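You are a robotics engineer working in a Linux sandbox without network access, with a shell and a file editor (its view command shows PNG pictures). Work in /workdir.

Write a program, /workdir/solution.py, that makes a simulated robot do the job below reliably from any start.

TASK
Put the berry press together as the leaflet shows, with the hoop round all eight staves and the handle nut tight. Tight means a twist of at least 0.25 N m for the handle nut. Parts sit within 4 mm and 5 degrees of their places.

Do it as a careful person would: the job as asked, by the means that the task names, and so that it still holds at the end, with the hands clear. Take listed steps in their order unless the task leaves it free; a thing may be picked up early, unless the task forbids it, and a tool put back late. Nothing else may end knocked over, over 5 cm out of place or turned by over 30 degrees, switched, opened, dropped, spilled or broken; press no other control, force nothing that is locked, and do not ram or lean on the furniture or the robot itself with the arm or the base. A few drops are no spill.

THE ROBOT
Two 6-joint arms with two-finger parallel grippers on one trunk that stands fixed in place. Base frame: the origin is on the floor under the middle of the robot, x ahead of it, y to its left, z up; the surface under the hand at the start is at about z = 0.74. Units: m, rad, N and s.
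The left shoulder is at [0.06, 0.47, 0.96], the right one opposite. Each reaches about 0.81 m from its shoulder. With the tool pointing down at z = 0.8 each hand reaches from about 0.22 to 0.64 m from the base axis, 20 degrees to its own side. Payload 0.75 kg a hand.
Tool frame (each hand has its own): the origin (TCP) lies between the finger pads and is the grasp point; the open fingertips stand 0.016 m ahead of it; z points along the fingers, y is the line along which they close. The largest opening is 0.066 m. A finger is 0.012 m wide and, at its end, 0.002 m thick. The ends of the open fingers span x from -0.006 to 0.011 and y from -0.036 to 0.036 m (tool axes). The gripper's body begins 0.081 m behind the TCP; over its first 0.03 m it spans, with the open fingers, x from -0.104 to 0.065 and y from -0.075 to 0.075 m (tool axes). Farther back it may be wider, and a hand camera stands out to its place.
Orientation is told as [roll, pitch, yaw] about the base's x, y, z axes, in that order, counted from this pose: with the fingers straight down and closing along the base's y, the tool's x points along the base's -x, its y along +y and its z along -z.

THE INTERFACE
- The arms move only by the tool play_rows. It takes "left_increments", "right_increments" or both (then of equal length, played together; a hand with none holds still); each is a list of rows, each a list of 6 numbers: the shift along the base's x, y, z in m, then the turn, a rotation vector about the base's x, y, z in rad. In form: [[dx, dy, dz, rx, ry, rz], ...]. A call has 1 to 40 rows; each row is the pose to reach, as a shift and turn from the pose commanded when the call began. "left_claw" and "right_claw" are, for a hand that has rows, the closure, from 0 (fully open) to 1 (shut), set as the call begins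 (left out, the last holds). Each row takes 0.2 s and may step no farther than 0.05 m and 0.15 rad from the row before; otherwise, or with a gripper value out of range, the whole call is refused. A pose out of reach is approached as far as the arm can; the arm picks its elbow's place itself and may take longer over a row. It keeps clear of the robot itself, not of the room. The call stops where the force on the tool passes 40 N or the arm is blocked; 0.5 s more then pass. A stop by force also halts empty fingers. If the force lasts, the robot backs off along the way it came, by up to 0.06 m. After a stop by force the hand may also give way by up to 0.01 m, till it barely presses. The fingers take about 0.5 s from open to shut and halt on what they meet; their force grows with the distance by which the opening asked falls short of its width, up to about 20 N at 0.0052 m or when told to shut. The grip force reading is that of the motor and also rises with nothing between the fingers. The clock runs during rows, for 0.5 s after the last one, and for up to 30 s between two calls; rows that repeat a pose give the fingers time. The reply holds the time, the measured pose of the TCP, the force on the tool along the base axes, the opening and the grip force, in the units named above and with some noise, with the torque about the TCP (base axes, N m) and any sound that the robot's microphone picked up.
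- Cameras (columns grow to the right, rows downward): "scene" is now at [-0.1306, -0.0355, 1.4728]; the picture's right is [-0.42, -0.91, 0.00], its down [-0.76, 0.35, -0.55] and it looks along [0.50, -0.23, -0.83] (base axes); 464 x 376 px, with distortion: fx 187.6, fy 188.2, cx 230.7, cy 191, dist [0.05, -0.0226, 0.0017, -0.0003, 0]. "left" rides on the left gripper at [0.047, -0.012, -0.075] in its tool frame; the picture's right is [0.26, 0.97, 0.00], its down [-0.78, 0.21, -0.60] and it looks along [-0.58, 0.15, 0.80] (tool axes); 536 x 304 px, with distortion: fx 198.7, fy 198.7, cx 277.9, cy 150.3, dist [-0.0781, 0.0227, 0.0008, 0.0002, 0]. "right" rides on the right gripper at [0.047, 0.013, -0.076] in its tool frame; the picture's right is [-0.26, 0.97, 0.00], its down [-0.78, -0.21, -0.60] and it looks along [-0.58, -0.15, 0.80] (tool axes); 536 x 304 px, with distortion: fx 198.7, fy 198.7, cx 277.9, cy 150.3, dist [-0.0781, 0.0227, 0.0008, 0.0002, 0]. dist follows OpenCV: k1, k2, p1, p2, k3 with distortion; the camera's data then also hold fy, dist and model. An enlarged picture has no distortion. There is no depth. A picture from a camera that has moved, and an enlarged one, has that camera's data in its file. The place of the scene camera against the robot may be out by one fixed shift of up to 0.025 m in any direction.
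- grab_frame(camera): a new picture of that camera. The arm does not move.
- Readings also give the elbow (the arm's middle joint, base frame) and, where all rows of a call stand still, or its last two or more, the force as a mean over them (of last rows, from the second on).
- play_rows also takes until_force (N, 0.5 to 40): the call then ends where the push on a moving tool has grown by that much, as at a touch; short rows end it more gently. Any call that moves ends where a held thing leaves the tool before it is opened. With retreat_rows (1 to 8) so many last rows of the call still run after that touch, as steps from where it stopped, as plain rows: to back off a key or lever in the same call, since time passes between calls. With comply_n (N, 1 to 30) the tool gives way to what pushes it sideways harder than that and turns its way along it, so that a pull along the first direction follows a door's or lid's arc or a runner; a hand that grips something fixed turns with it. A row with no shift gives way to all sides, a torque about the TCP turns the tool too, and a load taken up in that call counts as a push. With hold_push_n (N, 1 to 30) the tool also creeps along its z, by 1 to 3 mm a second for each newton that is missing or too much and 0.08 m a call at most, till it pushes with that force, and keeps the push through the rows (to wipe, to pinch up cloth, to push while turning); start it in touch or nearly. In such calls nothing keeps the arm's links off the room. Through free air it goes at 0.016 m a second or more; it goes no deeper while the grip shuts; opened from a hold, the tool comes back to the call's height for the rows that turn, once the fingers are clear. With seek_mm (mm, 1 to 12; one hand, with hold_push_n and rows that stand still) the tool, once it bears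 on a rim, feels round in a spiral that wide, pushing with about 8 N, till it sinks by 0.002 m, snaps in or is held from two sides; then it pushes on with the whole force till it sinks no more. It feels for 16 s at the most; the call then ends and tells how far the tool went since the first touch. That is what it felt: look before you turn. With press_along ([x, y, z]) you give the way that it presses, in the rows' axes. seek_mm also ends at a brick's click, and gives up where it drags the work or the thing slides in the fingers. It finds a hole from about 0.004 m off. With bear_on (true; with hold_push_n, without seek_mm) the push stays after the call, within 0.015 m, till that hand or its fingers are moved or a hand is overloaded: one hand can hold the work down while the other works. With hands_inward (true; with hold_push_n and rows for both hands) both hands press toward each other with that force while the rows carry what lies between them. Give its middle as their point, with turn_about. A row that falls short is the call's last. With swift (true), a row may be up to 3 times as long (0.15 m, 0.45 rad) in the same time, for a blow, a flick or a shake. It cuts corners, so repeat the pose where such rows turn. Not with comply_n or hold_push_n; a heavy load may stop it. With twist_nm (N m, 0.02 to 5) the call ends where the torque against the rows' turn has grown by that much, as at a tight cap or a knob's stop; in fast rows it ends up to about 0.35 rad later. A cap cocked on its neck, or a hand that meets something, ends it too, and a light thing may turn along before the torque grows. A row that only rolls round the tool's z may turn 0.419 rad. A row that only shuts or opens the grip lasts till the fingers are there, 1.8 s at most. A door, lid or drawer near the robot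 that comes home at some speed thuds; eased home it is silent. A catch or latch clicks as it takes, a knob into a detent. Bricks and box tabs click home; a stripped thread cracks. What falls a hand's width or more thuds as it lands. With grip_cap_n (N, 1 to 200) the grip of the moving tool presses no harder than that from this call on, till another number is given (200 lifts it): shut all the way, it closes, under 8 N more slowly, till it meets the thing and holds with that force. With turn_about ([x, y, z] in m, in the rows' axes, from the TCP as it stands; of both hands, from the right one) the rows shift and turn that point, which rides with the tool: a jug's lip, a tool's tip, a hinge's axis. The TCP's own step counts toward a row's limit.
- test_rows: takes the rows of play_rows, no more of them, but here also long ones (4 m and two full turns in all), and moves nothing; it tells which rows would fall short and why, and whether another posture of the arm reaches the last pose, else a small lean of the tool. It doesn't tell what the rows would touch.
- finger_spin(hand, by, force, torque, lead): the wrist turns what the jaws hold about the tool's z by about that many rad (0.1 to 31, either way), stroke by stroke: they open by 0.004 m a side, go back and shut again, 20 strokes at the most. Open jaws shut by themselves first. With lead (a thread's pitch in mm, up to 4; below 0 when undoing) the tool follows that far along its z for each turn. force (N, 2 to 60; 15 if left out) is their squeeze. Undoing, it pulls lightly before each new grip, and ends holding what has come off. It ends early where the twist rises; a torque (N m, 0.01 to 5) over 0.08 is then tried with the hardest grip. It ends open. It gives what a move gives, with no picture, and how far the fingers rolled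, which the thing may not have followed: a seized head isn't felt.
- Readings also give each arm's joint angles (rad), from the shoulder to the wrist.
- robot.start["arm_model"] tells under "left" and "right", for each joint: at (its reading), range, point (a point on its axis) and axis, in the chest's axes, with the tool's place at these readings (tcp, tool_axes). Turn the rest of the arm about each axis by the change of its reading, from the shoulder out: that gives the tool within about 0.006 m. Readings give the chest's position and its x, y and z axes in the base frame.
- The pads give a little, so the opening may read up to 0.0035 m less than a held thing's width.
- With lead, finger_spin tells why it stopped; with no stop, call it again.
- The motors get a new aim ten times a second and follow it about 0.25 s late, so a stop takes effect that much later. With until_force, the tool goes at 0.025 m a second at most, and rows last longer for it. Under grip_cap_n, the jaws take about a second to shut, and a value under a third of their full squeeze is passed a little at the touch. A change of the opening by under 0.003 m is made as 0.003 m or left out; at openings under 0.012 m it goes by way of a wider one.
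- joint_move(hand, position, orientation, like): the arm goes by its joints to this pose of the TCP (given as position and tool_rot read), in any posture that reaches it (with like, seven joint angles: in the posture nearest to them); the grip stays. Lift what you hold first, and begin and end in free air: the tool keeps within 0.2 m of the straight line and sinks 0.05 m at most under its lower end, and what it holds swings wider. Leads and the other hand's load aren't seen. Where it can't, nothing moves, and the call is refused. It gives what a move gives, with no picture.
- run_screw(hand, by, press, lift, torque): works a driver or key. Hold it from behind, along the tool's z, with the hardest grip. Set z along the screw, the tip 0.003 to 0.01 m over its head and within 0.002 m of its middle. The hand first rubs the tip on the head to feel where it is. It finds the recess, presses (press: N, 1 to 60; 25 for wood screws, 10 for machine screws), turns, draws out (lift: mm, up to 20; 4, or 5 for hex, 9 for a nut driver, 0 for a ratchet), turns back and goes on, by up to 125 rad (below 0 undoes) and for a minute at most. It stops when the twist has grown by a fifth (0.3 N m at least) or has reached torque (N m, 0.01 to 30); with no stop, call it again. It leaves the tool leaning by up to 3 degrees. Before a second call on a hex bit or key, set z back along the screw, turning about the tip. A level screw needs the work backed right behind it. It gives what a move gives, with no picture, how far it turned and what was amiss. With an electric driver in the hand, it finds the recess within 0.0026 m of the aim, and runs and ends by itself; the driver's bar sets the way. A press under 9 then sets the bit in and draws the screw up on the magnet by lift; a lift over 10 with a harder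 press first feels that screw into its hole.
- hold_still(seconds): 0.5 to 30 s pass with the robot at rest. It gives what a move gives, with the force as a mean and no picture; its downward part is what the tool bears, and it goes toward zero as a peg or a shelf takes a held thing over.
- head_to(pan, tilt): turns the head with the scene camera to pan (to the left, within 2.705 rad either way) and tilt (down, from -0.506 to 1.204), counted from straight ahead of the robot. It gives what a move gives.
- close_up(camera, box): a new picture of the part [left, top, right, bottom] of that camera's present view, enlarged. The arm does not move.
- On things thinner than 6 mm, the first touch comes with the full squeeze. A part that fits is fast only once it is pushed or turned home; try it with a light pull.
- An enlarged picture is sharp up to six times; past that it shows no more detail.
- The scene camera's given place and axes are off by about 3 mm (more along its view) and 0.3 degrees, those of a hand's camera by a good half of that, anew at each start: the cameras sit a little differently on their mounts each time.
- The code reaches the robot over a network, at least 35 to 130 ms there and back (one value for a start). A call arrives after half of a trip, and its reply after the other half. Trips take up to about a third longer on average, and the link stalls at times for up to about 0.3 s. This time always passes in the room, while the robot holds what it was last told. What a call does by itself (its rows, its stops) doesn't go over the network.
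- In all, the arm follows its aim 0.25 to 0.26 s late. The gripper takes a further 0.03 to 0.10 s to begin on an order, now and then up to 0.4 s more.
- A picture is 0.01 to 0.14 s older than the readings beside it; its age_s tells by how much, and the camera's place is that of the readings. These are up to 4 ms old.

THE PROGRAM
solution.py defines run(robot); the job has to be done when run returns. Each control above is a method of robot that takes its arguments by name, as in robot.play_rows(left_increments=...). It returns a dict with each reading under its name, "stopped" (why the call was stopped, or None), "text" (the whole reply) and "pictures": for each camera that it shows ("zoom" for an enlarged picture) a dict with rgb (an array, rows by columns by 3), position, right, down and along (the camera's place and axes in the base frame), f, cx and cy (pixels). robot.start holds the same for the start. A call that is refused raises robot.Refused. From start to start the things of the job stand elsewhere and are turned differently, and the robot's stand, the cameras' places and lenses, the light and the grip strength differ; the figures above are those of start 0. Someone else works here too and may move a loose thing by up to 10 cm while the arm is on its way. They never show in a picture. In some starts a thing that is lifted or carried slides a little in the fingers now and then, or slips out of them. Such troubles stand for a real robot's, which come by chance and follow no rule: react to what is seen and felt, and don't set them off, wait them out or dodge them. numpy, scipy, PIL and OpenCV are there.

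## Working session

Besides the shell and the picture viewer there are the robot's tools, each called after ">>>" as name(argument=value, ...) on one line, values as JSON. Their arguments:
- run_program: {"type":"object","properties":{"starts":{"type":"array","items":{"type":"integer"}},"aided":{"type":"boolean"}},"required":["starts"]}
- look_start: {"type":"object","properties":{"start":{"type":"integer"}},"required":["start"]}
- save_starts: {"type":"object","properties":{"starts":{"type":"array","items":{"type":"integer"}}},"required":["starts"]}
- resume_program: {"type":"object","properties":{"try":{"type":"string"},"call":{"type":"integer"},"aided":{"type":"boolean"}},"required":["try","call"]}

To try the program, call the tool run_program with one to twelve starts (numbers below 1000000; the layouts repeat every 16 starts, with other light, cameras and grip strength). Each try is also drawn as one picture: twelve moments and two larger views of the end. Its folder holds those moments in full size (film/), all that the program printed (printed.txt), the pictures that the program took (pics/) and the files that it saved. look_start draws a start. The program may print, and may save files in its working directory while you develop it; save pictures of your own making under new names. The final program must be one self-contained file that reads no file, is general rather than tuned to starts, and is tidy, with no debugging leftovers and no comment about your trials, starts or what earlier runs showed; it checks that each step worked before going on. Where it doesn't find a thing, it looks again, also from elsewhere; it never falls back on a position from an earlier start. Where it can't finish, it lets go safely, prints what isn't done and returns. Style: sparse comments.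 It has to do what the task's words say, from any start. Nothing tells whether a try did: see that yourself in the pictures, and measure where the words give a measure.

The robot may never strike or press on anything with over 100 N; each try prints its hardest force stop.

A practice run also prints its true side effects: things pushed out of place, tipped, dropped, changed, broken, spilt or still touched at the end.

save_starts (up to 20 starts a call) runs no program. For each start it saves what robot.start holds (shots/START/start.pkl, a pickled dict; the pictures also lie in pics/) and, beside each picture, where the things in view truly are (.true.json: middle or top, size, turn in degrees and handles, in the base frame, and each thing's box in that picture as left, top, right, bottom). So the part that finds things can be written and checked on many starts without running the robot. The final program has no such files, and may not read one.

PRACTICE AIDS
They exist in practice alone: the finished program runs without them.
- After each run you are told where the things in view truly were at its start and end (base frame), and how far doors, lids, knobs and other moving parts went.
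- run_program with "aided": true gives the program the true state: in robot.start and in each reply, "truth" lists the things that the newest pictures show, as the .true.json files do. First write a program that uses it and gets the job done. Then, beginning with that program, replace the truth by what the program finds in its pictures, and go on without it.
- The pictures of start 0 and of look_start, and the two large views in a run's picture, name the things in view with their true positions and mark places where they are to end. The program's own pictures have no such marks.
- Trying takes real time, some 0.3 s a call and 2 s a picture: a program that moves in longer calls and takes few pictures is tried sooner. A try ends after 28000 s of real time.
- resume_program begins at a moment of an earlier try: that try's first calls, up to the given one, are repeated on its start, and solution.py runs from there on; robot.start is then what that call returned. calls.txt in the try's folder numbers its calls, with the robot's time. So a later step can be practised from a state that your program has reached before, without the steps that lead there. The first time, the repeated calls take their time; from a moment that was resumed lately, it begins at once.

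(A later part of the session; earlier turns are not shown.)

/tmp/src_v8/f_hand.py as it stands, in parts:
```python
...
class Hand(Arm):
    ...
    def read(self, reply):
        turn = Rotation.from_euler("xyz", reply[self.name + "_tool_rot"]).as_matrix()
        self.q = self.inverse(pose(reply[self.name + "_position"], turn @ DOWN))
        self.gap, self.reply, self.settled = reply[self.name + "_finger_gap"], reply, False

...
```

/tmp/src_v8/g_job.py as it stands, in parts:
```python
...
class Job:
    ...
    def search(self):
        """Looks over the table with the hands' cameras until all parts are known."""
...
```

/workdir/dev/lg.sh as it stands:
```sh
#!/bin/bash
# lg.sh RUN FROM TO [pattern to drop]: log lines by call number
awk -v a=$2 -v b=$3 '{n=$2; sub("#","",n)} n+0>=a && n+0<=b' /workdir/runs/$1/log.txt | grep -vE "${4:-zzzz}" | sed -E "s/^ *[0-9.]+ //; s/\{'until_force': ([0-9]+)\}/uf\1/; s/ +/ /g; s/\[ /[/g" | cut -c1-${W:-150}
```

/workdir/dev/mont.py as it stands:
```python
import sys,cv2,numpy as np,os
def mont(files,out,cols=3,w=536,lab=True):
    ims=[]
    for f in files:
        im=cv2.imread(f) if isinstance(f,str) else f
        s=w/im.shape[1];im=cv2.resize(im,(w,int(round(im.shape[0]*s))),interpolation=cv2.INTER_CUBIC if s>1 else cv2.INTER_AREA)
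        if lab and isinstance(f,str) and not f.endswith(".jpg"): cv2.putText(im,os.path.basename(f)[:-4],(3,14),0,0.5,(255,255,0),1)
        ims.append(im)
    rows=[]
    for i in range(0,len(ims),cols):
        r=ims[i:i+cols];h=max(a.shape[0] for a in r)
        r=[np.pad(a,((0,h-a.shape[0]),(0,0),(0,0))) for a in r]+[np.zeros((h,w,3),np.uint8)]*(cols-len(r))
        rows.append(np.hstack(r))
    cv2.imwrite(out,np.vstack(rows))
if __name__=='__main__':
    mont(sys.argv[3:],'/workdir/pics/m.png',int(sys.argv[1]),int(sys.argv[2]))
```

```bash
cd /workdir; cat src/e_plan.py; grep -n -i -A8 "^HOOP\|^STAVE" src/a_geom.py
```

```text
# ---------------------------------------------------------------- grasps and plans

class Grasp:
    """The tool's pose on a part: jaws close along an axis, the fingertips at a point (mm), the tool leaning to one side."""

    def __init__(self, width, axis, tip, side, lean, flip, cost=0.0, skew=0, sink=0.0):
        z = -np.cos(lean * DEG) * Z - np.sin(lean * DEG) * side
        R = np.array([np.cross(axis * flip, z), axis * flip, z]).T
        self.T, self.width, self.cost = pose(np.array(tip) * MM - R @ TIP, R), width * MM, cost
        self.skew = skew  # how far askew (degrees) a part may stand for the jaws to square it
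        self.sink = sink * MM  # on low parts the fingertips go on down until they all but touch
        self.loose = min(0.066, self.width + 8 * MM)

    def wide(self, skew=0, spare=16):
        return min(0.066, self.width + (spare + abs(skew) / 2) * MM)

    def fits(self, gap):
        return -4.5 * MM < gap - self.width < 3 * MM

    def closed_on(self, T):
        """Where a part that stood at T, in the tool's frame, lies once the jaws have centred and squared it."""
        pads = T @ self.T
        return pose(pads[:3, 3] * [1, 0, 1], rot(np.cross(pads[:3, 1], Y)) @ pads[:3, :3]) @ inv(self.T)


def grasps_on_top(width, axis, low, leans, beyond=0.0, at=0 * X, **options):
    """Grasps from above whose lowest fingertip corner lies at a given height."""
    sides = [(lean, np.cross(Z, axis) * (np.sign(lean) or 1), np.sin(abs(lean) * DEG)) for lean in leans]
    return [Grasp(width, axis, at - side * beyond * sine + Z * (low + 5.5 * sine), side, abs(lean), flip, **options)
            for lean, side, sine in sides for flip in (1, -1)[:1 + bool(lean or at.any())]]


def grasps_from_side(width, axis, height, beyond, leans, **options):
    """Grasps that also take the part when it lies."""
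    side = np.cross(Z, axis)
    return [Grasp(width, axis, -side * (beyond - 5.5 * abs(np.cos(lean * DEG))) + Z * height, side, lean, flip, **options)
            for lean in leans for flip in (1, -1)]


def bearing(degrees):
    return rot(Z * degrees * DEG) @ X


ROUND, HALF = np.arange(24) * 15 * DEG, np.array([0, np.pi])
LEANS = (0, 9, 14, 18, 24, 30, 35, 40, 46, 54)
GRASPS = {
    STAVE: grasps_on_top(6, X, 84, LEANS[::2] + (54, 60, 68, 76), 7, skew=40) + grasps_on_top(6, X, 85, (60, 64, 68, 72), 1, skew=40, cost=4)
    + grasps_on_top(33, Y, 85, LEANS[::2] + (54, 64, 74), cost=0.7)
    + [grasp for width, axis, beyond in ((37, Y, 3.5), (12, X, 10)) for height, leans in ((68, (50, 62, 76, 90)), (40, (90, 110, 130)))
       for grasp in grasps_from_side(width, axis, height, beyond, leans, cost=1.0)],
    SLEEVE: grasps_on_top(34, Y, 52, LEANS + (66,)) + grasps_from_side(34, Y, 48, 9, (50, 62, 76, 90, 115), cost=1.5),
    DISC: grasps_on_top(44, Y, 15, LEANS),
    SPACER: grasps_on_top(54, Y, 4, LEANS) + grasps_on_top(54, Y, 8, LEANS[1:], cost=0.7),
    HEAD: grasps_on_top(56, Y, 3.5, LEANS, 7, sink=3.2) + grasps_on_top(36, Y, 9.8, LEANS, 7, sink=1, cost=5)
    + grasps_from_side(56, Y, 7.5, 6, (128, 135.5, 150, 170)),
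    RING: grasps_on_top(32, Y, 3.5, LEANS, 7, sink=3.2),
    # A finger on a lug's end and one inside hold the hoop level.
    HOOP: grasps_on_top(33.5, X, 7, (0, 14, -14, 28, -28, 42, -42), at=X * 78.75),
    NUT: grasps_on_top(34, Y, 7, LEANS) + [grasp for a in (60, 120) for grasp in grasps_on_top(35, bearing(a), 11, LEANS, cost=1.5)],
}
GRASPS = {kind: [g for g in grasps if kind.shape.distance(apply(g.T, hand_points(g.loose))).min() > MM] for kind, grasps in GRASPS.items()}
SYMMETRY = {STAVE: HALF, HOOP: HALF, NUT: HALF}
BACK = np.array([0, 0.015, 0.035, 0.06])
SPARE = {16: 0.0, 8: 4.0}  # mm by which the jaws open wider than the part, and the cost of it
REGRASP = 4.0


class Site:
    """A pose of a part: on the table in one of its ways of resting, or on the press, where it slides in from a mouth."""

    def __init__(self, T, rest=None, thing=None, skew=0, mouth=0.0, entry=0.03, cost=0.0, lands=None):
        self.T, self.rest, self.thing, self.skew = T, rest, thing, skew
        self.mouth, self.entry, self.cost, self.lands = mouth, entry, cost, lands


class Move:
    def __init__(self, arm, grasp, source, turn, target):
        self.arm, self.grasp, self.source, self.turn, self.target = arm, grasp, source, turn, target


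def sites_of(thing):
    skews = (0, 13, -13, 26, -26, 40, -40) if thing.kind is STAVE and thing.rest == 0 else (0,)
    return [Site(thing.T @ spin(Z, skew * DEG), thing.rest, thing, skew, cost=abs(skew) / 13 + bool(skew)) for skew in skews]


def backed(T, distance):
    return T @ pose(np.multiply.outer(-np.asarray(distance), Z))


def reach_cost(arm, T, entry, leeway=0.0):
    """The cost of working at tool poses, as far as the joints and the tool's lean go."""
    q = arm.joints(np.array([T, backed(T, BACK[-1]), pose(np.multiply.outer(entry, Z)) @ T]))
    lean = np.arccos(-T[..., 2, 2].clip(-1, 1)).clip(0, 1.1)
    return np.where(np.abs(q - q[0]).max((0, -1)) < 1.1 + leeway, arm.strain(q, leeway).max(0) + lean ** 2, np.inf)


def room_cost(arm, T, opening, terrain, least=2):
    """The same, as far as the things round about go."""
    clear = terrain.clearance(arm.body(arm.joints(backed(T[..., None, :, :], BACK)), hand_points(opening))).min(-1)
    return np.where(clear < least, np.inf, 5 * ramp(clear, 12, 2) ** 2)


def room_to_take(arm, T, grasp, skew, terrain):
    """The same for fingers opened wide, and opened only as far as need be."""
    return np.array([room_cost(arm, T, grasp.wide(skew, spare), terrain) + cost for spare, cost in SPARE.items()])


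def terrain_at(site, kind, things):
    """What the hand has to keep clear of at a site; at the hoop's seat a fingertip leans a stave aside."""
    return Terrain([t for t in things if t is not site.thing and not (kind is HOOP and site.rest is None and t.kind is STAVE)])


def plan(arms, kind, sources, targets, things, spots=(), later=(), doubts=()):
    """The cheapest chain of moves from a source to a target, by way of at most two spots on the table: its cost and first move.

    With things that will stand there later, the chain has to begin with a move to a spot."""
    sites, choices = [*sources, *targets, *spots], list(itertools.product(arms, GRASPS[kind]))
    turns = spin(Z, SYMMETRY.get(kind, ROUND))
    places, entries = np.array([s.T for s in sites])[:, None] @ turns, np.array([[s.entry] for s in sites])
    costs = np.full((len(sites), len(choices), len(turns)), np.inf)
    skews, own = np.array([(abs(s.skew), s.cost) for s in sites]).T
    for k, (arm, grasp) in enumerate(choices):
        able = (skews <= grasp.skew) & ((places[:, 0, 2:] @ grasp.T @ np.insert(hand_points(grasp.wide())[::7], 3, 1, 1).T).min((1, 2)) > TABLE)
        costs[able, k] = reach_cost(arm, places[able] @ grasp.T, entries[able], 0.08) + own[able, None] + grasp.cost / 2 + 1.5 * doubts.count((arm, grasp))
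    least, checked, terrains = costs.min(2), set(), {}
    a, b = len(sources), len(sources) + len(targets)
    while True:
        onward, trail, chains = least[a:b].min(0), [], []
        for _ in range(3 if spots else 1):
            total = least[:a] + onward
            site, choice = np.unravel_index(total.argmin(), total.shape)
            chain = [(site, choice)]
            for spot_for, choice_at in trail[::-1]:
                site = spot_for[choice]
                chain += [(b + site, choice), (b + site, choice := choice_at[site])]
            chains.append((total.min(), chain + [(a + least[a:b, choice].argmin(), choice)]))
            if spots:
                leaving = least[b:] + onward
                through = least[b:] + leaving.min(1)[:, None] + REGRASP
                trail.append((through.argmin(0), leaving.argmin(1)))
                onward = through.min(0)
        total, chain = min(chains[bool(later):], key=lambda c: c[0])
        if not np.isfinite(total):
            return total, None
        if checked.issuperset(chain):
            (start, choice), (end, _) = chain[:2]
            return total, Move(*choices[choice], sites[start], turns[costs[start, choice].argmin()], sites[end])
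        for site, choice in set(chain) - checked:
            (arm, grasp), key = choices[choice], sites[site].thing or site < b
            if key not in terrains:
                terrains[key] = terrain_at(sites[site], kind, [*things, *later] if site >= a else things)
            able = np.isfinite(costs[site, choice])
            tools, terrain = places[site, able] @ grasp.T, terrains[key]
            costs[site, choice, able] += (room_cost(arm, tools, grasp.loose, terrain) if a <= site < b
                                          else room_to_take(arm, tools, grasp, sites[site].skew, terrain).min(0))
            least[site, choice] = costs[site, choice].min()
            checked.add((site, choice))


def free_spots(kind, rests, things, area, arms):
    """Poses on the table with room round them, closer together where both arms reach."""
    terrain, edges = Terrain(things), ConvexHull(area).equations
    grid = np.mgrid[0.26:0.66:0.02, -0.8:0.5:0.02, TABLE:TABLE + 1:2].reshape(3, -1).T
    grid = grid[(grid[:, :2] @ edges[:, :2].T + edges[:, 2]).max(1) < -0.015]
    far = np.max([norm(grid - arm.shoulder) for arm in arms], axis=0)
    spots = []
    for index in rests:
        rest, period = kind.rests[index]
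        shape, kept = apply(rest, kind.shape.corners) + Z * 2 * MM, np.zeros((1, 3))
        shape = np.vstack([shape, apply(rest, kind.shape.points[::4]) + Z * 2 * MM])
        poses = pose(grid)[:, None] @ spin(Z, np.arange(0, period or 0.1, (30 if index else 20) * DEG))
        clear = np.array([terrain.clearance(apply(T, shape)) for T in poses])
        for k in np.argsort(far - 0.1 * (clear.min(1) >= 28)):
            if clear[k].max() >= 20 and norm(kept - grid[k]).min() > np.clip(0.35 * (far[k] - 0.55), 0.03, 0.1):
                kept = np.vstack([kept, grid[k]])
                spots += [Site(T @ rest, index, cost=ramp(c, 28, 14)) for T, c in zip(poses[k], clear[k]) if c >= 14]
    return spots


def on_edge(spots, radius):
    """Poses just above the table from which a round part, once let go, topples onto these spots."""
    stands = [(pose(X * radius + Z * height * MM) @ spin(Y, tilt * DEG) @ pose(-X * radius), cost)
              for tilt, height, cost in ((67, 17, 0), (69, 26, 2))]
    return [Site(spot.T @ turn @ T, spot.rest, cost=spot.cost + cost, lands=spot.T)
            for spot in spots for turn in spin(Z, ROUND[::2]) for T, cost in stands]
233:STAVE = Kind("stave", stave_shape(), "wood", 8, [(UP, np.pi), (ON_SIDE, 2 * np.pi), (X * np.pi / 2, 2 * np.pi)])
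234-SLEEVE = Kind("sleeve", turned_shape(17, 70), "wood", 1, [(UP, 0), (ON_SIDE, np.pi)])
235-DISC = Kind("pressing disc", turned_shape(48, 28, 22, 11.5), "wood", 1, [(UP, 0), (OVER, 0)])
236-SPACER = Kind("spacer", turned_shape(27, 18), "walnut", 2, [(UP, 0)])
237-HEAD = Kind("thrust head", turned_shape(28, 16, 18, 8.5), "red", 1, [(UP, 0), (OVER, 0)])
238-RING = Kind("brass ring", turned_shape(16, 8), "brass", 1, [(UP, 0)])
239:HOOP = Kind("hoop", hoop_shape(), "iron", 1, [(UP, np.pi)])
240-NUT = Kind("handle nut", nut_shape(), "iron", 1, [(UP, np.pi)])
241-PARTS = (STAVE, SLEEVE, DISC, SPACER, HEAD, RING, HOOP, NUT)
242-RACK = Kind("rack", Shape([box(63, 99.3, 0, 28.7), box(66, 113.4, 0, 4.4)], step=8 * MM), "green", 1, [(UP, np.pi)])
243-PEG = Kind("peg", Shape([drum(13.5, 0, 5.5), drum(6, 4, 12.5)]), "green", 1, [(UP, 0)])
244-BASE = Kind("base", base_shape(), "red")
245-SCREW = Kind("screw", Shape([np.r_[drum(8, 50, 202), circle(5, 210, 16)]], step=6 * MM))
246-FINGERS = [Kind("finger", finger_shape(side), "iron") for side in (1, -1)]
```

```bash
cd /workdir; sed -n 170,232p src/a_geom.py; cat dev/zdev.py | head -150
```

```text
        out = np.where(smooth[keep, None], unit(mean - ray * dot(mean, ray)[:, None]), out)
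        outline = ~self.hides(eye, points + out * 1.5 * MM - ray * 0.3)
        return points, out, outline, face


def stave_shape():
    return Shape([box(6, 18.5, 0, 80), np.r_[box(3, 16.5, 79, 96), box(1.2, 16.5, 100, 100)]])


def turned_shape(r, height, hub=None, plate=None):
    pieces = [drum(r, 0, plate), drum(hub, plate - 1, height)] if hub else [drum(r, 0, height)]
    return Shape(pieces, [(8.4, height, 1), (8.4, 0, -1)], step=(2 + r / 40) * MM)


def hoop_shape():
    side = np.array([(r, s * r * np.tan(np.pi / 8), z) for r in (62, 68) for s in (-1, 1) for z in (0, 16)])
    return Shape(around(side, 8) + around(slab(67, 95.5, -6, 6, 1, 15), 2), step=5 * MM)


def nut_shape():
    bar = drum(5, -39.2, 39.2)[:, [2, 0, 1]] + Z * 14.3
    return Shape([drum(17.4, 0, 24), bar, *around(ball(7.9, (39.2, 0, 14.3)), 2)], [(8.4, 24, 1), (8.4, 0, -1)], step=2.5 * MM)


def base_shape():
    return Shape([drum(97.5, 32.2, 50.3), slab(-116.7, -90, -15.2, 15.2, 27.3, 37.3)]
                 + around(slab(47, 69, -22.3, 22.3, 48, 56), 8) + around(slab(60, 112, -14, 14, 0, 3.5), 3),
                 [(91.3, 50.3, 1)], step=6 * MM)


def finger_shape(side):
    wrist = slab(-22.5, 22, 6, 25.5, -42.5, -42.5)
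    heel = np.r_[slab(-22.5, 27.8, 6, 26.6, -45.8, -57.8)]
    pieces = [np.r_[slab(-2, 9, 0, 2.1, 16, 16), wrist], np.r_[wrist, heel], slab(-22, 21, 6, 26.6, -57.8, -81)]
    return Shape([p * [1, side, 1] for p in pieces], step=6 * MM)


class Kind:
    """A sort of thing: its shape, colour, and the ways it can rest on the table (turn, period of yaw)."""

    def __init__(self, name, shape, colour=None, count=0, rests=()):
        self.name, self.shape, self.colour, self.count = name, shape, colour, count
        self.rests = []
        for turn, period in rests:
            R = rot(turn)
            low = (shape.corners @ R.T)[:, 2].min()
            self.rests.append((pose(-(R @ shape.centre) * [1, 1, 0] - Z * low, R), period))


class Thing:
    def __init__(self, kind, T, rest=0, score=0.0):
        self.kind, self.T, self.rest = kind, T, rest
        self.score, self.shown, self.rise = score, 1.0, 0.0

    @property
    def centre(self):
        return self.T[:3, :3] @ self.kind.shape.centre + self.T[:3, 3]

    def distance(self, points):
        return self.kind.shape.distance(apply(inv(self.T), points))


UP, ON_SIDE, OVER = 0 * X, Y * np.pi / 2, X * np.pi


# ================================================================ DEV LAYER
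import pickle, time, traceback, base64, zlib, io
np.set_printoptions(precision=1, suppress=True, linewidth=200)
LOG = open("log.txt", "w", buffering=1)
CAP = [4200]; NCALL = [0]; CLOCK = [0.0]; T0 = time.time(); VIEWS = []; LOADS = []; TRUTH = [None]
def say(*a): print("%6.1f #%d" % (CLOCK[0], NCALL[0]), *a, file=LOG)
class Tap:
    def __init__(s, robot): s._r = robot; s.start = robot.start; s.Refused = robot.Refused; TRUTH[0] = robot.start.get("truth")
    def __getattr__(s, name):
        f = getattr(s._r, name)
        def call(**k):
            NCALL[0] += 1
            if time.time() - T0 > CAP[0]: raise KeyboardInterrupt("dev cap")
            r = f(**k); CLOCK[0] = r.get("clock", CLOCK[0])
            if r.get("truth"): TRUTH[0] = r["truth"]
            extra = [l for l in r.get("text", "").split("\n") if l and not l.startswith(("left_", "right_", "chest", "head", "clock", "left joints", "right joints", "stops so far")) and "changed by as much" not in l]
            if name not in ("close_up", "grab_frame") and extra: say("   !", name, " / ".join(extra)[:260])
            return r
        return call
def draw(view, things, k=1):
    im = cv2.resize(np.clip(view.rgb - 6, 0, 255).astype(np.uint8)[..., ::-1], None, fx=k, fy=k, interpolation=cv2.INTER_CUBIC)
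    for t in things:
        P, o, ol, _ = t.kind.shape.edges(apply(inv(t.T), view.eye)[0]); P = apply(t.T, P)
        v = view.unhidden(P, [x for x in things if x is not t] + view.blockers)
        for u, l in zip((view.project(P[v]) + .5) * k - .5, ol[v]): cv2.circle(im, tuple(int(a) for a in np.round(u * 16)), 12, (0, 255, 0) if l else (255, 120, 0), -1, shift=4)
    return im
def shot(tag, view, things):
    im = draw(view, things); cv2.putText(im, "%d %s" % (NCALL[0], tag), (4, 14), 0, .5, (0, 255, 255), 1)
    cv2.imwrite("v%04d_%s.jpg" % (NCALL[0], tag.split()[0]), im, [1, 88])
def wrap_method(cls, name):
    def deco(g):
        f = getattr(cls, name); setattr(cls, name, lambda *a, **k: g(f, *a, **k))
    return deco
def tilt(T): return np.degrees(np.arccos(min(1, -T[2, 2])))
TWISTING = [False]; LASTVIEW = [None]; LASTFIT = [None]
@wrap_method(Hand, "look")
def _(f, s, *a, **k):
    T = s.tool; v = LASTVIEW[0] = f(s, *a, **k)
    if norm(offset(s.tool, T)[:3]) > 1 * MM: say("     creep", offset(s.tool, T)[:3] / MM)
    VIEWS.append(dict(call=NCALL[0], hand=s.name, T=v.T, f=v.f, centre=v.centre, tool=s.tool, gap=s.gap, tint=s.tint, held=s.held and (s.held.kind.name, s.held.T), things=[(t.kind.name, t.T, t.rest) for t in JOB[0].things if t.kind.name != "leaflet"]))
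    return v
@wrap_method(Fit, "__init__")
def _(f, s, *a, **k): f(s, *a, **k); LASTFIT[0] = s
@wrap_method(Hand, "play")
def _(f, s, path, opening=None, **k):
    r = f(s, path, opening, **k); e = offset(s.tool @ pose(TIP), s.tool_at(path[-1]) @ pose(TIP))
    say("     play", s.name[0], len(path), " ".join(n[0] + ("" if v is True else str(v)) for n, v in k.items()), "err", e[:3] / MM, e[3:] / DEG, "q %.2f %.2f" % (s.q[2], s.q[4]), "F", np.array(s.reply[s.name + "_contact_force"]), "M %.2f" % s.reply[s.name + "_torque"][2] if TWISTING[0] else "", "gap %.1f" % (s.gap / MM), "STOP" if r else "")
    return r
@wrap_method(Calibration, "add")
def _(f, s, hand, view, fit, base):
    x = offset(fit.motion @ base, s.surveyed); f(s, hand, view, fit, base)
    say("  cal", hand.name, "sup %.2f" % fit.support, x[:3] / MM, x[3:] / DEG, "bias", hand.bias / DEG, "shift", hand.shift / MM, "mount", offset(hand.mount, hand.given_mount)[:3] / MM)
@wrap_method(Job, "refit")
def _(f, s, view, thing, reaches):
    T = thing.T; r = f(s, view, thing, reaches); x = offset(r.T, T)
    if r.shown > .05: say("  refit", thing.kind.name, thing.centre / MM, "score %.2f shown %.2f" % (r.score, r.shown), x[:2] / MM, "rise %.1f yaw %.1f" % (r.rise / MM, x[5] / DEG))
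    if thing is TARGET[0]: shot("refit %.2f" % r.score, view, [Thing(r.kind, raised(r.T, r.rise))])
    return r
@wrap_method(Job, "see_load")
def _(f, s, hand, *views):
    T = hand.held.T; sup = f(s, hand, *views)
    x = offset(hand.held.T, T); shot("load %.2f" % sup, LASTVIEW[0], [hand.load])
    for v in views: shot("loadscene", v, [hand.load])
    LOADS.append(dict(call=NCALL[0], hand=VIEWS[-1], before=T, after=hand.held.T, sup=sup, truth=TRUTH[0], shift=SHIFT[0], scene=[dict(T=v.T, f=v.f, centre=v.centre, tint=s.head.tint, blockers=[(t.kind.name, t.T) for t in v.blockers]) for v in views]))
    say("  load sup %.2f seen %d" % (sup, LASTFIT[0].seen), x[:3] / MM, x[3:] / DEG, truth_of(hand.load)); return sup
@wrap_method(Job, "sight_press")
def _(f, s, view, others=()):
    M = f(s, view, others); fit = LASTFIT[0]; say("  press%s sup %.2f seen %d" % ("" if view is LASTVIEW[0] else "(scene)", fit.support, fit.seen), fit.x[:3] / MM, fit.x[3:] / DEG)
    shot("press %.2f" % fit.support, view, [Thing(t.kind, M @ t.T) for t in s.press + s.placed] + list(others)); LASTSCENE[0] = view; return M
@wrap_method(Hand, "lower")
def _(f, hand, aim, *a, **k):
    r = f(hand, aim, *a, **k); say("  lower", hand.miss(aim, hand.held.T[:3, 3]) / MM); return r
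LASTSCENE = [None]
def true_of(name): return [(t["centre"], t.get("yaw"), t.get("tilt")) for t in TRUTH[0] or [] if name in t["name"]]
@wrap_method(Job, "find_nut")
def _(f, s):
    T, gap = f(s); say("NUT", true_of("nut"))
    say("  gap %.2f yaw %.0f" % (gap / MM, heading(T) / DEG)); shot("nut", LASTSCENE[0], s.placed[-1:]); return T, gap
@wrap_method(Job, "crank")
def _(f, s, nut, angle): say("CRANK %.0f" % (angle / DEG)); return f(s, nut, angle)
@wrap_method(Job, "twist")
def _(f, s, nut): say("TWIST"); TWISTING[0] = True; r = f(s, nut); say("  tight", r); return r
@wrap_method(Trouble, "__init__")
def _(f, s, *a): f(s, *a); say("TROUBLE", *a)
@wrap_method(Job, "advance")
def _(f, s):
    n = len(s.placed); checkpoint("advance"); f(s)
    if len(s.placed) > n and TRUTH[0]: say("  placed", s.placed[-1].kind.name, truth_of(s.placed[-1]))
    if len(s.placed) > n and s.placed[-1].kind is HOOP:
        s.park(*s.hands); v = s.scene_of_press(); s.sits(v, s.placed[-1]); say("HOOP", truth_of(s.placed[-1]), true_of("hoop"), [t[2] for t in true_of("stave")])
@wrap_method(Job, "free_hands")
def _(f, s): say("FREE", [(h.held and h.held.kind.name, round(h.gap / MM, 1)) for h in s.hands]); f(s)
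@wrap_method(Job, "search")
def _(f, s):
    m = [k.name for k in PARTS if sum(t.kind is k for t in s.things) < k.count]
    if m: say("SEARCH", m)
    f(s)
@wrap_method(Hand, "feel")
def _(f, s, T, point, *a, **k):
    r = f(s, T, point, *a, **k); say("  feel left %.1f" % (r / MM), s.miss(T, point) / MM); return r
@wrap_method(Job, "sits")
def _(f, s, view, thing):
    r = f(s, view, thing); fit = LASTFIT[0]; say("  SITS%s" % ("" if view is LASTVIEW[0] else "(scene)"), thing.kind.name, r, "sup %.2f seen %d" % (fit.support, fit.seen), fit.x[:3] / MM, fit.x[3:] / DEG); return r
def logged(f, *a, **k):
    try: return f(*a, **k)
    except Trouble: raise
    except Exception: say("BUG", traceback.format_exc()); raise
for _n in ("advance", "survey", "free_hands", "get_bearings"): wrap_method(Job, _n)(logged)
TARGET = [None]; JOB = [None]; SHIFT = [None]
def truth_of(thing):
    if not TRUTH[0]: return ""
    c = [np.array(t["centre"]) for t in TRUTH[0] if "centre" in t]
    if SHIFT[0] is None: SHIFT[0] = np.median([min((t.centre - x for t in JOB[0].loose), key=norm) for x in c], 0)
    return "truth %s" % (min((thing.centre - SHIFT[0] - x for x in c), key=norm) / MM)
LASTCOST = [-1]
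@wrap_method(Job, "best_move")
def _(f, s, *a):
    cost, m = f(s, *a)
    if m is not None: m.cost = cost
    return cost, m
@wrap_method(Job, "pick")
def _(f, s, m):
    TARGET[0] = m.source.thing
    say("PICK", m.source.thing.kind.name, m.arm.name, "at", m.source.thing.centre / MM, "rest", m.source.thing.rest, "w %.0f tilt %.0f skew %d cost %.1f" % (m.grasp.width / MM, tilt(m.source.T @ m.turn @ m.grasp.T), m.source.skew, getattr(m, "cost", -1)), "to", m.target.T[:3, 3] / MM, m.target.rest, "real %.0f" % (time.time() - T0))
    return f(s, m)
@wrap_method(Job, "note")
def _(f, s, found):
    f(s, found)
    for t in found: say("  found", t.kind.name, t.centre / MM, "rest", t.rest, "score %.2f" % t.score)
@wrap_method(Head, "overview")
def _(f, s, *a):
    v = f(s, *a); cv2.imwrite("v%04d_overview.jpg" % NCALL[0], np.clip(v.rgb - 6, 0, 255).astype(np.uint8)[..., ::-1]); return v
@wrap_method(Job, "__init__")
def _(f, s, robot): JOB[0] = s; f(s, robot)
@wrap_method(Job, "get_bearings")
def _(f, s): f(s); truth_of(s.press[0]); say("BASE", s.press[0].T[:3, 3] / MM, heading(s.press[0].T) / DEG, "true shift", SHIFT[0] is not None and SHIFT[0] / MM)
NAMED = {k.name: k for k in PARTS + (RACK, PEG, BASE, SCREW, ELBOW_ROOM)}
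NAMED.update({"g%s%d" % (k.name, i): g for k, gs in GRASPS.items() for i, g in enumerate(gs)})
class Pk(pickle.Pickler):
    def persistent_id(s, o):
        if isinstance(o, Tap): return "robot"
        if isinstance(o, Kind) and o.name in NAMED: return o.name
        if isinstance(o, np.ndarray) and o.ndim == 3 and o.dtype == np.uint8: return "img%d,%d" % o.shape[:2]
        if isinstance(o, type) and o.__name__ in globals() and o.__module__ == __name__: return "cls" + o.__name__
def checkpoint(tag):
    with open("ck%04d.pkl" % NCALL[0], "wb") as f: Pk(f).dump((JOB[0], NCALL[0], SHIFT[0]))
def restore(robot, data):
    class Un(pickle.Unpickler):
```

```bash
cd /workdir; W=170 dev/lg.sh 039_start92 565 603; ls runs/039_start92 | grep -E "^v0(58|59|60)" | tr '\n' ' '
```

```text
#565 play r 1 err [1.3 0.8 0.2] [0.1 -0.3 -0.1] q 1.78 0.57 F [-1. 0.3 3.8] gap 49.9 
#566 play r 1 err [-0.4 -0. -0.5] [0.1 -0. -0.3] q 1.79 0.57 F [2.5 1.9 0.8] gap 49.9 
#567 play r 3 err [-0.5 -0.3 -0.2] [-0.1 0.1 -0. ] q 1.79 0.58 F [-3.2 0.9 1.5] gap 33.6 
#568 play r 4 err [-5.4 -1.5 -7.8] [-0.3 1.5 0.1] q 1.79 0.66 F [2.6 0.1 -11. ] gap 33.6 
#570 load sup 0.77 seen 224 [-0.3 -0.9 -0.7] [0.4 0.1 -0.2] truth [0.2 2.3 -2.1]
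#571 play r 13 mFalse err [6. -0.4 -6.9] [-0.2 0.5 0.2] q 1.37 1.23 F [9.9 4.4 -1. ] gap 33.9 
#573 press sup 0.88 seen 624 [-0.9 0.5 -0.5] [-0. 0.2 0.1]
#574 press(scene) sup 0.82 seen 1184 [0.9 -0.2 -0.9] [0.1 -0. -0.2]
#575 load sup 0.83 seen 531 [-1. 0.1 6.7] [-2.8 -0. -0.3] truth [-0.8 0.5 -0.1]
#576 play r 8 err [-0.9 -0.9 8. ] [0.3 -0.7 -0.1] q 1.59 0.96 F [0.4 0.9 0.8] gap 33.9 
#578 press sup 0.89 seen 509 [-0.7 1. -0.1] [0. 0.1 0.3]
#579 press(scene) sup 0.81 seen 1020 [0.7 -0.2 -0.6] [0.1 -0. -0.2]
#580 load sup 0.82 seen 506 [-0.1 0.3 -0.2] [-0.2 -0.1 -0. ] truth [-0.4 1.1 0.1]
#581 play r 1 err [-1. 0.4 0.1] [0.2 0. 0.1] q 1.61 0.93 F [0.5 0.7 0.4] gap 33.9 
#582 play r 1 err [-0.4 0.1 -1.4] [0.2 0.3 -0. ] q 1.60 0.93 F [-11.4 -5. -3.8] gap 33.9 
#583 play r 2 err [0.8 -0.9 1.4] [-0.1 -0.1 -0.1] q 1.61 0.92 F [1.2 0.9 0.7] gap 33.9 
#584 play r 1 err [-0.7 0.8 -0.6] [0.1 -0.2 0. ] q 1.62 0.90 F [1.3 0.7 0.3] gap 33.9 
#585 play r 1 err [-0.5 -0.7 -1.2] [-0.1 0.1 -0.1] q 1.62 0.90 F [-10.2 -3.8 -3.7] gap 33.9 
#586 play r 1 err [-0.8 0.1 -0.7] [0.2 0.2 0.1] q 1.62 0.90 F [-10.2 -4. -4.8] gap 33.9 
#587 play r 1 p err [2.2 -0.9 1.6] [-0. -0.2 -0.1] q 1.62 0.90 F [1.4 0.8 0.3] gap 33.9 
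#588 play r 4 u7 p err [-0.7 0.2 0.2] [0.1 -0.4 0.3] q 1.64 0.87 F [2.1 1.4 0.7] gap 33.9 
#588 feel left 0.3 [-1. 0.2 0.2]
#590 press sup 0.82 seen 491 [-0.6 0.9 -0.8] [-0.2 -0.1 0.5]
#591 press(scene) sup 0.75 seen 938 [0.4 -0.3 0. ] [0. -0. -0.2]
#592 load sup 0.79 seen 326 [-0.2 -0.1 0.7] [-0.4 0.6 -0.2] truth [-0.8 0.7 -0.9]
#593 play r 1 err [-0.8 -0.8 -0.9] [-0.2 0.3 -0. ] q 1.63 0.88 F [-9.4 -4.8 -4.6] gap 33.9 
#594 play r 1 err [-0.8 1.3 -0.7] [0.3 0.2 -0.1] q 1.63 0.88 F [-4.7 -3.1 -4.2] gap 33.9 
#595 play r 1 err [0.4 -0.2 -0.3] [-0.2 -0.1 0.3] q 1.63 0.88 F [-5.7 -3. -5.9] gap 33.9 
#596 play r 1 err [0.9 0.9 1.4] [0.2 -0.4 0. ] q 1.63 0.87 F [-1.9 -0.7 -1.6] gap 33.9 
#597 play r 1 err [-0.6 0. 0.8] [0.1 0. 0. ] q 1.63 0.87 F [0.8 0.9 0.5] gap 33.9 
#598 play r 3 err [0.7 -1.5 0.2] [-0.1 -0. -0.1] q 1.63 0.87 F [-2.9 -1.4 -0.2] gap 39.7 
#599 play r 6 err [2.6 2.1 3.9] [0.9 -0.5 -0. ] q 1.60 1.01 F [0.6 -0.6 -4.8] gap 39.7 
#601 press sup 0.43 seen 917 [-0.7 0.6 0.1] [0.3 0.2 -0.1]
#601 SITS hoop False sup 0.29 seen 169 [1.2 -0.5 -0.2] [0.6 1.2 1.9]
#602 play r 27 mFalse err [2.9 1.8 9.9] [-0.6 2.4 -0.3] q 1.58 1.94 F [6.2 -0.6 4.5] gap 39.7 
#603 press(scene) sup 0.37 seen 1293 [0.2 -0.2 -0.5] [0. -0. -0.]
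#603 SITS(scene) hoop False sup 0.06 seen 280 [-0.3 -1.5 0. ] [0.5 -0.3 -0.1]
#603 TROUBLE the hoop did not stay in its seat
#603 FREE [(None, 22.0), (None, 39.7)]
v0580_load.jpg v0580_loadscene.jpg v0590_press.jpg v0591_press.jpg v0592_load.jpg v0592_loadscene.jpg v0601_press.jpg v0603_press.jpg 
```

```bash
cd /workdir; python3 dev/mont.py 2 800 runs/039_start92/v0590_press.jpg runs/039_start92/v0591_press.jpg runs/039_start92/v0601_press.jpg runs/039_start92/v0603_press.jpg; W=170 dev/lg.sh 039_start94 735 772
```

```text
#735 press(scene) sup 0.81 seen 1008 [0.4 0.1 -0.2] [-0. 0. 0.]
#736 load sup 0.80 seen 301 [-2.1 -0.2 5. ] [0.8 0.2 0.4] truth [0.1 0.2 0.2]
#737 play r 8 err [0.3 -3.3 -0. ] [-0. 0. -0.3] q 1.37 1.02 F [1.4 0.4 1.2] gap 33.8 
#739 press sup 0.76 seen 387 [0.6 0.4 0.4] [0.2 -0. -0. ]
#740 press(scene) sup 0.78 seen 560 [0.1 0.2 0.1] [-0. -0. 0.]
#741 load sup 0.83 seen 173 [-0.1 -0.2 -0.5] [0.3 -0.3 0.3] truth [-0.2 0.9 1.3]
#742 play r 1 err [-0.8 0.8 0.1] [0.1 0. 0.2] q 1.37 1.01 F [-0.6 -2.4 -0.4] gap 33.8 
#743 play r 1 err [-1.2 -0.6 -1.6] [-0.2 0. -0.1] q 1.37 1.01 F [-6. -9.4 -4.1] gap 33.8 
#744 play r 1 err [-0.6 0.7 -0.5] [0. -0.1 -0.2] q 1.37 1.01 F [-6.9 -9.3 -4.4] gap 33.8 
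#745 play r 1 err [1.1 -0.4 -0.5] [-0. 0. -0.1] q 1.37 1.01 F [-5.5 -5.6 -5.3] gap 33.8 
#746 play r 3 err [0.9 -0.6 0.8] [-0.1 -0.1 0.3] q 1.38 0.99 F [1. 1. 0.7] gap 33.8 
#747 play r 1 err [-1.2 -0.8 -1.4] [-0.3 0.1 -0.3] q 1.37 1.00 F [-8. -12.3 -2.6] gap 33.8 
#748 play r 1 err [-0.3 1. -0.5] [-0.1 -0.1 0.3] q 1.37 0.99 F [-8.2 -8.6 -4.4] gap 33.8 
#749 play r 1 err [-0.4 -1.3 -1.2] [-0.2 0.6 -0.4] q 1.37 1.00 F [-4. -5.5 -6.2] gap 33.8 
#750 play r 1 err [2.5 0.5 -0.2] [0.3 -0.4 0.1] q 1.37 0.98 F [7.1 8.7 -5.1] gap 33.8 
#751 play r 1 err [-0.2 0.1 -2.2] [0.1 0.2 0.1] q 1.37 0.99 F [7.1 10.7 -5.5] gap 33.8 
#752 play r 1 p err [-0.9 0.7 3.7] [-0. -0.2 0. ] q 1.38 0.99 F [0.1 -0.6 -0.1] gap 33.8 
#753 play r 4 u7 p err [-0.4 1.1 1.1] [0. -0. 0.3] q 1.38 0.97 F [1. 1.8 0.4] gap 33.8 
#753 feel left 1.1 [0.1 1.1 1.1]
#755 press sup 0.88 seen 325 [0.5 0.7 0.4] [0.3 0. 0. ]
#756 press(scene) sup 0.79 seen 464 [-0.1 0.3 0.3] [0. -0. -0.]
#757 load sup 0.82 seen 160 [0.2 -0. -0.2] [0.3 -0.3 0. ] truth [-1. 1. 1.]
#758 play r 1 err [-0.1 -1.3 -1.3] [-0.3 0. -0.3] q 1.39 0.97 F [3.7 4.4 -1.6] gap 33.8 
#759 play r 1 err [-0.1 -0.9 -2.7] [-0.2 0.1 -0.2] q 1.39 0.97 F [7.3 10.4 -5. ] gap 33.8 
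#760 play r 1 err [-1.1 -2.1 -2.7] [-0.5 0.4 -0.1] q 1.40 0.97 F [-2.7 -3. -8.7] gap 33.8 
#761 play r 1 err [0.3 0.3 -0.5] [-0.1 -0. 0.1] q 1.39 0.97 F [-0.8 -1.4 -8.4] gap 33.8 
#762 play r 1 err [0.6 1.2 0.9] [0.3 -0.2 0.4] q 1.40 0.95 F [6.9 10.2 -6.2] gap 33.8 
#763 play r 1 err [-1. -1.8 -2. ] [-0.3 0.3 -0.3] q 1.40 0.97 F [0.2 -1. -8.8] gap 33.8 
#764 play r 1 err [0.6 0.8 0. ] [0.3 -0.1 -0.2] q 1.39 0.96 F [2.8 2.8 -8.6] gap 33.8 
#765 play r 1 err [0.3 0.2 0.2] [-0. -0.1 -0.2] q 1.39 0.97 F [5.5 8. -8.4] gap 33.8 
#766 play r 1 err [-1. 0.2 -1.3] [-0.1 0.1 0.6] q 1.40 0.95 F [8.4 11.7 -6.8] gap 33.8 
#767 play r 3 err [-0.6 0.7 3.6] [0.2 -0.2 0.4] q 1.41 0.95 F [4.7 7.2 -4.2] gap 39.6 
#768 play r 7 err [1.5 0.1 -3. ] [-0.8 0.1 -0.1] q 1.40 1.08 F [0.7 -0.4 -6.6] gap 39.6 
#770 creep [-0. 0.2 1.3]
#770 press sup 0.53 seen 659 [0.5 0.6 0.6] [0. -0.1 0.2]
#770 SITS hoop False sup 0.20 seen 108 [-0.9 1.8 -0. ] [-0.6 -0.3 0.1]
#771 play r 28 mFalse err [3.1 5.1 16.5] [-1.9 2.2 -1.1] q 1.55 1.96 F [6. -0.2 5.6] gap 39.6 
#772 press(scene) sup 0.36 seen 1315 [0.1 0. 0. ] [0.1 -0. -0.1]
#772 SITS(scene) hoop False sup 0.07 seen 273 [0.4 -0.6 0.4] [0.3 0.2 -0.5]
#772 TROUBLE the hoop did not stay in its seat
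#772 FREE [(None, 49.0), (None, 39.6)]
```

View /workdir/pics/m.png

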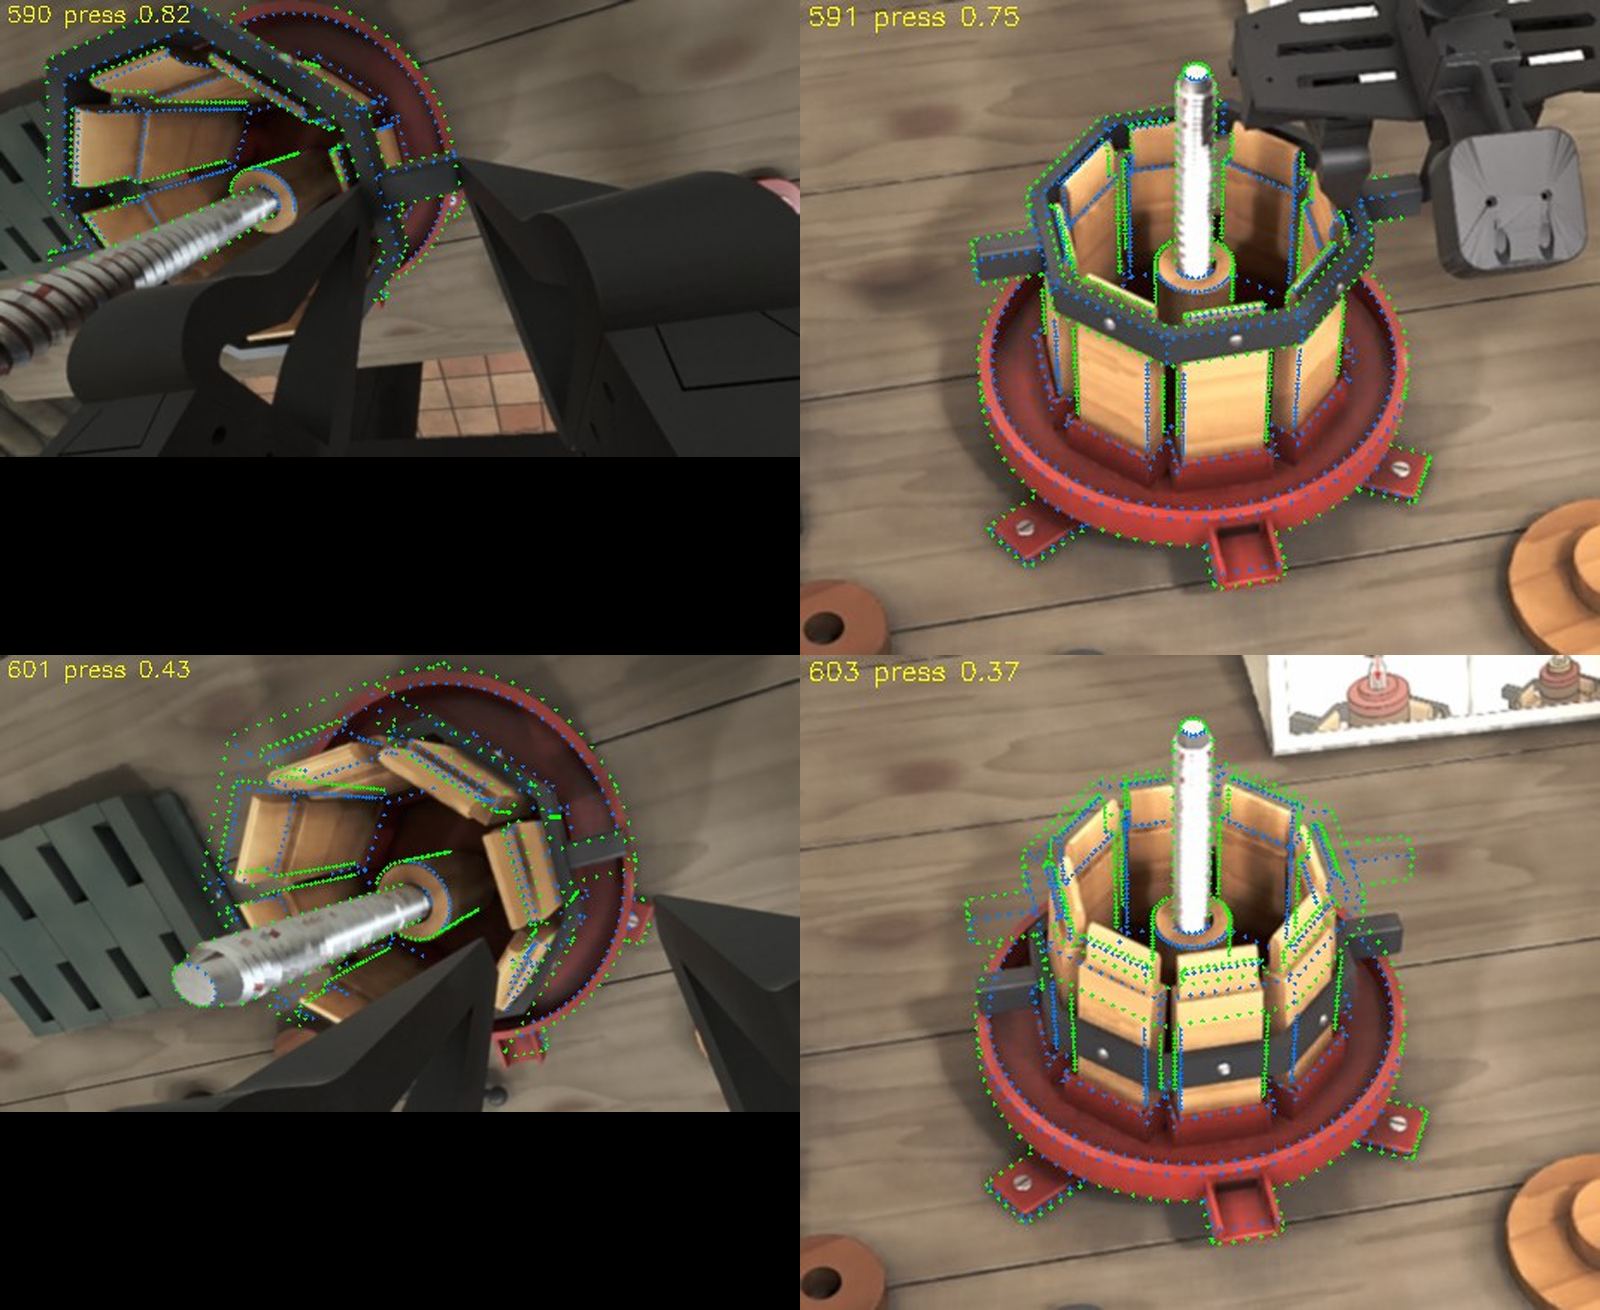

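```bash
cd /workdir; cat > dev/t_rel.py <<'E'
import re,glob,sys,numpy as np
np.set_printoptions(precision=1,suppress=True,linewidth=200)
def vecs(l): return [np.array([float(x) for x in m.split()]) for m in re.findall(r'\[([-0-9. e]+)\]',l)]
for d in sorted(glob.glob('runs/03[1-9]_start*')):
    try: L=open(d+'/log.txt').read().split('\n')
    except: continue
    for i,l in enumerate(L):
        if 'SITS hoop' in l:
            j=i
            while 'PICK hoop' not in L[j] and j>0: j-=1
            seg=L[j:i+8]
            pk=re.search(r'PICK hoop (\w+).*tilt (\d+)',seg[0])
            loads=[s for s in seg if 'load sup' in s]
            slide=sum(vecs(s)[0][2] for s in loads)
            k=max(n for n,s in enumerate(seg) if 'load sup' in s)
            plays=[s for s in seg[k:] if ' play ' in s]
            r=[n for n,s in enumerate(plays) if float(re.search(r'gap ([0-9.]+)',s)[1])>37][0]
            tr=vecs(seg[k])[-1]
            h=[s for s in L[i:i+14] if 'HOOP' in s]
            fin=vecs(h[0].split('[(')[0])[0] if h and 'truth' in h[0] else None
            print(d[5:],pk and pk.groups(),'slide %.1f'%slide,'n',r,'esterr',tr,'last',vecs(plays[r-1])[0],'jump',vecs(plays[r])[0],'q',re.search(r'q (\S+)',plays[r])[1],'final(seat-true)',fin,'FELL' if 'False' in l else '')
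E
python3 dev/t_rel.py; grep -h "HOOP" runs/039_start8[03]/log.txt | cut -c1-300
```

```text
034_start48 ('right', '28') slide -1.2 n 10 esterr [-0.6  2.1 -0. ] last [-0.1 -0.5  0. ] jump [ 1.4 -2.8  0.4] q 2.02 final(seat-true) [-0.   1.6 -0.5] 
034_start49 ('right', '14') slide 11.4 n 13 esterr [-1.6  0.8 -0.6] last [-0.4 -0.3 -0.1] jump [-1.4 -0.2  0.6] q 1.38 final(seat-true) [ 0.6  1.  -0.5] 
034_start51 ('right', '14') slide 2.5 n 7 esterr [-0.1 -0.5  0.6] last [-0.3 -0.5 -0.3] jump [-0.1  0.9  0.2] q 1.42 final(seat-true) [ 0.  -0.2 -0.5] 
034_start53 ('right', '14') slide 0.9 n 22 esterr [ 0.6  0.6 -0.2] last [0.3 0.1 0.8] jump [ 0.6 -1.  -0.5] q 1.97 final(seat-true) [-0.3 -0.  -0.5] 
034_start60 ('right', '14') slide 0.3 n 7 esterr [-1.5  0.6  0.3] last [-0.4  0.2  0.7] jump [ 1.6 -2.3 -0.3] q 1.61 final(seat-true) [-0.3 -0.7 -0.5] 
034_start61 ('right', '28') slide -0.1 n 26 esterr [-1.8  1.   0.4] last [0.2 0.1 0.8] jump [0.2 2.9 0.4] q 1.77 final(seat-true) [-1.6  0.1 -0.5] 
034_start62 ('right', '28') slide 1.1 n 50 esterr [-0.1  1.   0.5] last [0.4 0.6 1. ] jump [-0.4  1.3  1. ] q 1.41 final(seat-true) [-1.2  0.2 -0.5] 
036_start66 ('right', '14') slide 0.7 n 37 esterr [-0.8  0.9  0.7] last [-0.4  0.4  0.5] jump [ 0.6 -0.8  0. ] q 1.80 final(seat-true) [-0.1 -0.3 -0.5] 
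036_start68 ('right', '28') slide 0.1 n 30 esterr [0.2 0.2 0.3] last [-0.2 -0.6  0.4] jump [ 0.4 -0.3  0.1] q 1.24 final(seat-true) [-0.2  0.7 -0.5] 
036_start71 ('right', '14') slide 0.6 n 7 esterr [-1.1 -0.4 -0.2] last [-0.2  0.1  0.7] jump [-0.5  1.6  0.1] q 1.38 final(seat-true) [-0.7  0.  -0.5] 
036_start73 ('right', '14') slide 12.1 n 8 esterr [-0.7  0.6  0.2] last [ 0.5 -0.6  0.5] jump [0.6 0.2 0.1] q 1.70 final(seat-true) [-0.4  1.1 -0.5] 
036_start74 ('right', '0') slide -0.3 n 10 esterr [0.5 1.2 1. ] last [-0.4 -0.1 -0.2] jump [ 1.5 -0.4  1.1] q 1.68 final(seat-true) [-0.7 -0.1 -0.5] 
036_start75 ('right', '14') slide 0.7 n 54 esterr [-0.4 -0.2 -0.1] last [-0.3 -0.6 -0.2] jump [ 0.7 -1.2 -0. ] q 1.25 final(seat-true) [-0.6 -0.1 -0.5] 
036_start79 ('right', '14') slide 4.5 n 24 esterr [ 0.2  0.1 -0.3] last [-1.3 -0.2 -0.9] jump [ 1.7 -2.   0.4] q 1.86 final(seat-true) [ 0.1 -0.4 -0.5] 
039_start80 ('right', '28') slide -0.4 n 37 esterr [-1.7  0.3  0.7] last [-0.4 -0.7  0.3] jump [ 0.3 -2.9 -0.2] q 2.05 final(seat-true) [-0.9  1.2 -0.5] 
039_start83 ('right', '14') slide 3.1 n 2 esterr [-0.9  0.2 -0.4] last [-0.1 -0.2 -1. ] jump [-1.   0.1  1. ] q 1.42 final(seat-true) [-0.2 -0.1 -0.5] 
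039_start85 ('right', '14') slide 0.9 n 29 esterr [ 0.6 -0.7  0.2] last [ 0.4 -0.2 -0. ] jump [ 0.7 -1.2  0. ] q 1.97 final(seat-true) [-0.6 -0.1 -0.5] 
039_start86 ('right', '28') slide 0.2 n 13 esterr [0.3 0.7 0.9] last [-0.  -0.1  0.9] jump [ 1.6 -1.6  0.3] q 1.96 final(seat-true) [-0.2  0.4 -0.5] 
039_start92 ('right', '14') slide 6.5 n 5 esterr [-0.8  0.7 -0.9] last [-0.6  0.   0.8] jump [ 0.7 -1.5  0.2] q 1.63 final(seat-true) None FELL
039_start93 ('right', '28') slide 0.7 n 22 esterr [0.5 1.  0.4] last [0.3 0.5 0.3] jump [-0.8  2.3  0.2] q 1.76 final(seat-true) [-1.3  0.1 -0.5] 
039_start94 ('right', '28') slide 5.4 n 9 esterr [-1.  1.  1.] last [-1.   0.2 -1.3] jump [-0.6  0.7  3.6] q 1.41 final(seat-true) None FELL
1019.1 #765 HOOP truth [-0.9  1.2 -0.5] [([0.494, -0.301, 0.864], -90.0, 0)] [0, 0, 0, 0, 0, 0, 0, 0]
 716.0 #584 HOOP truth [-0.2 -0.1 -0.5] [([0.445, -0.35, 0.864], -90.0, 0)] [0, 1, 0, 0, 0, 0, 0, 0]
```

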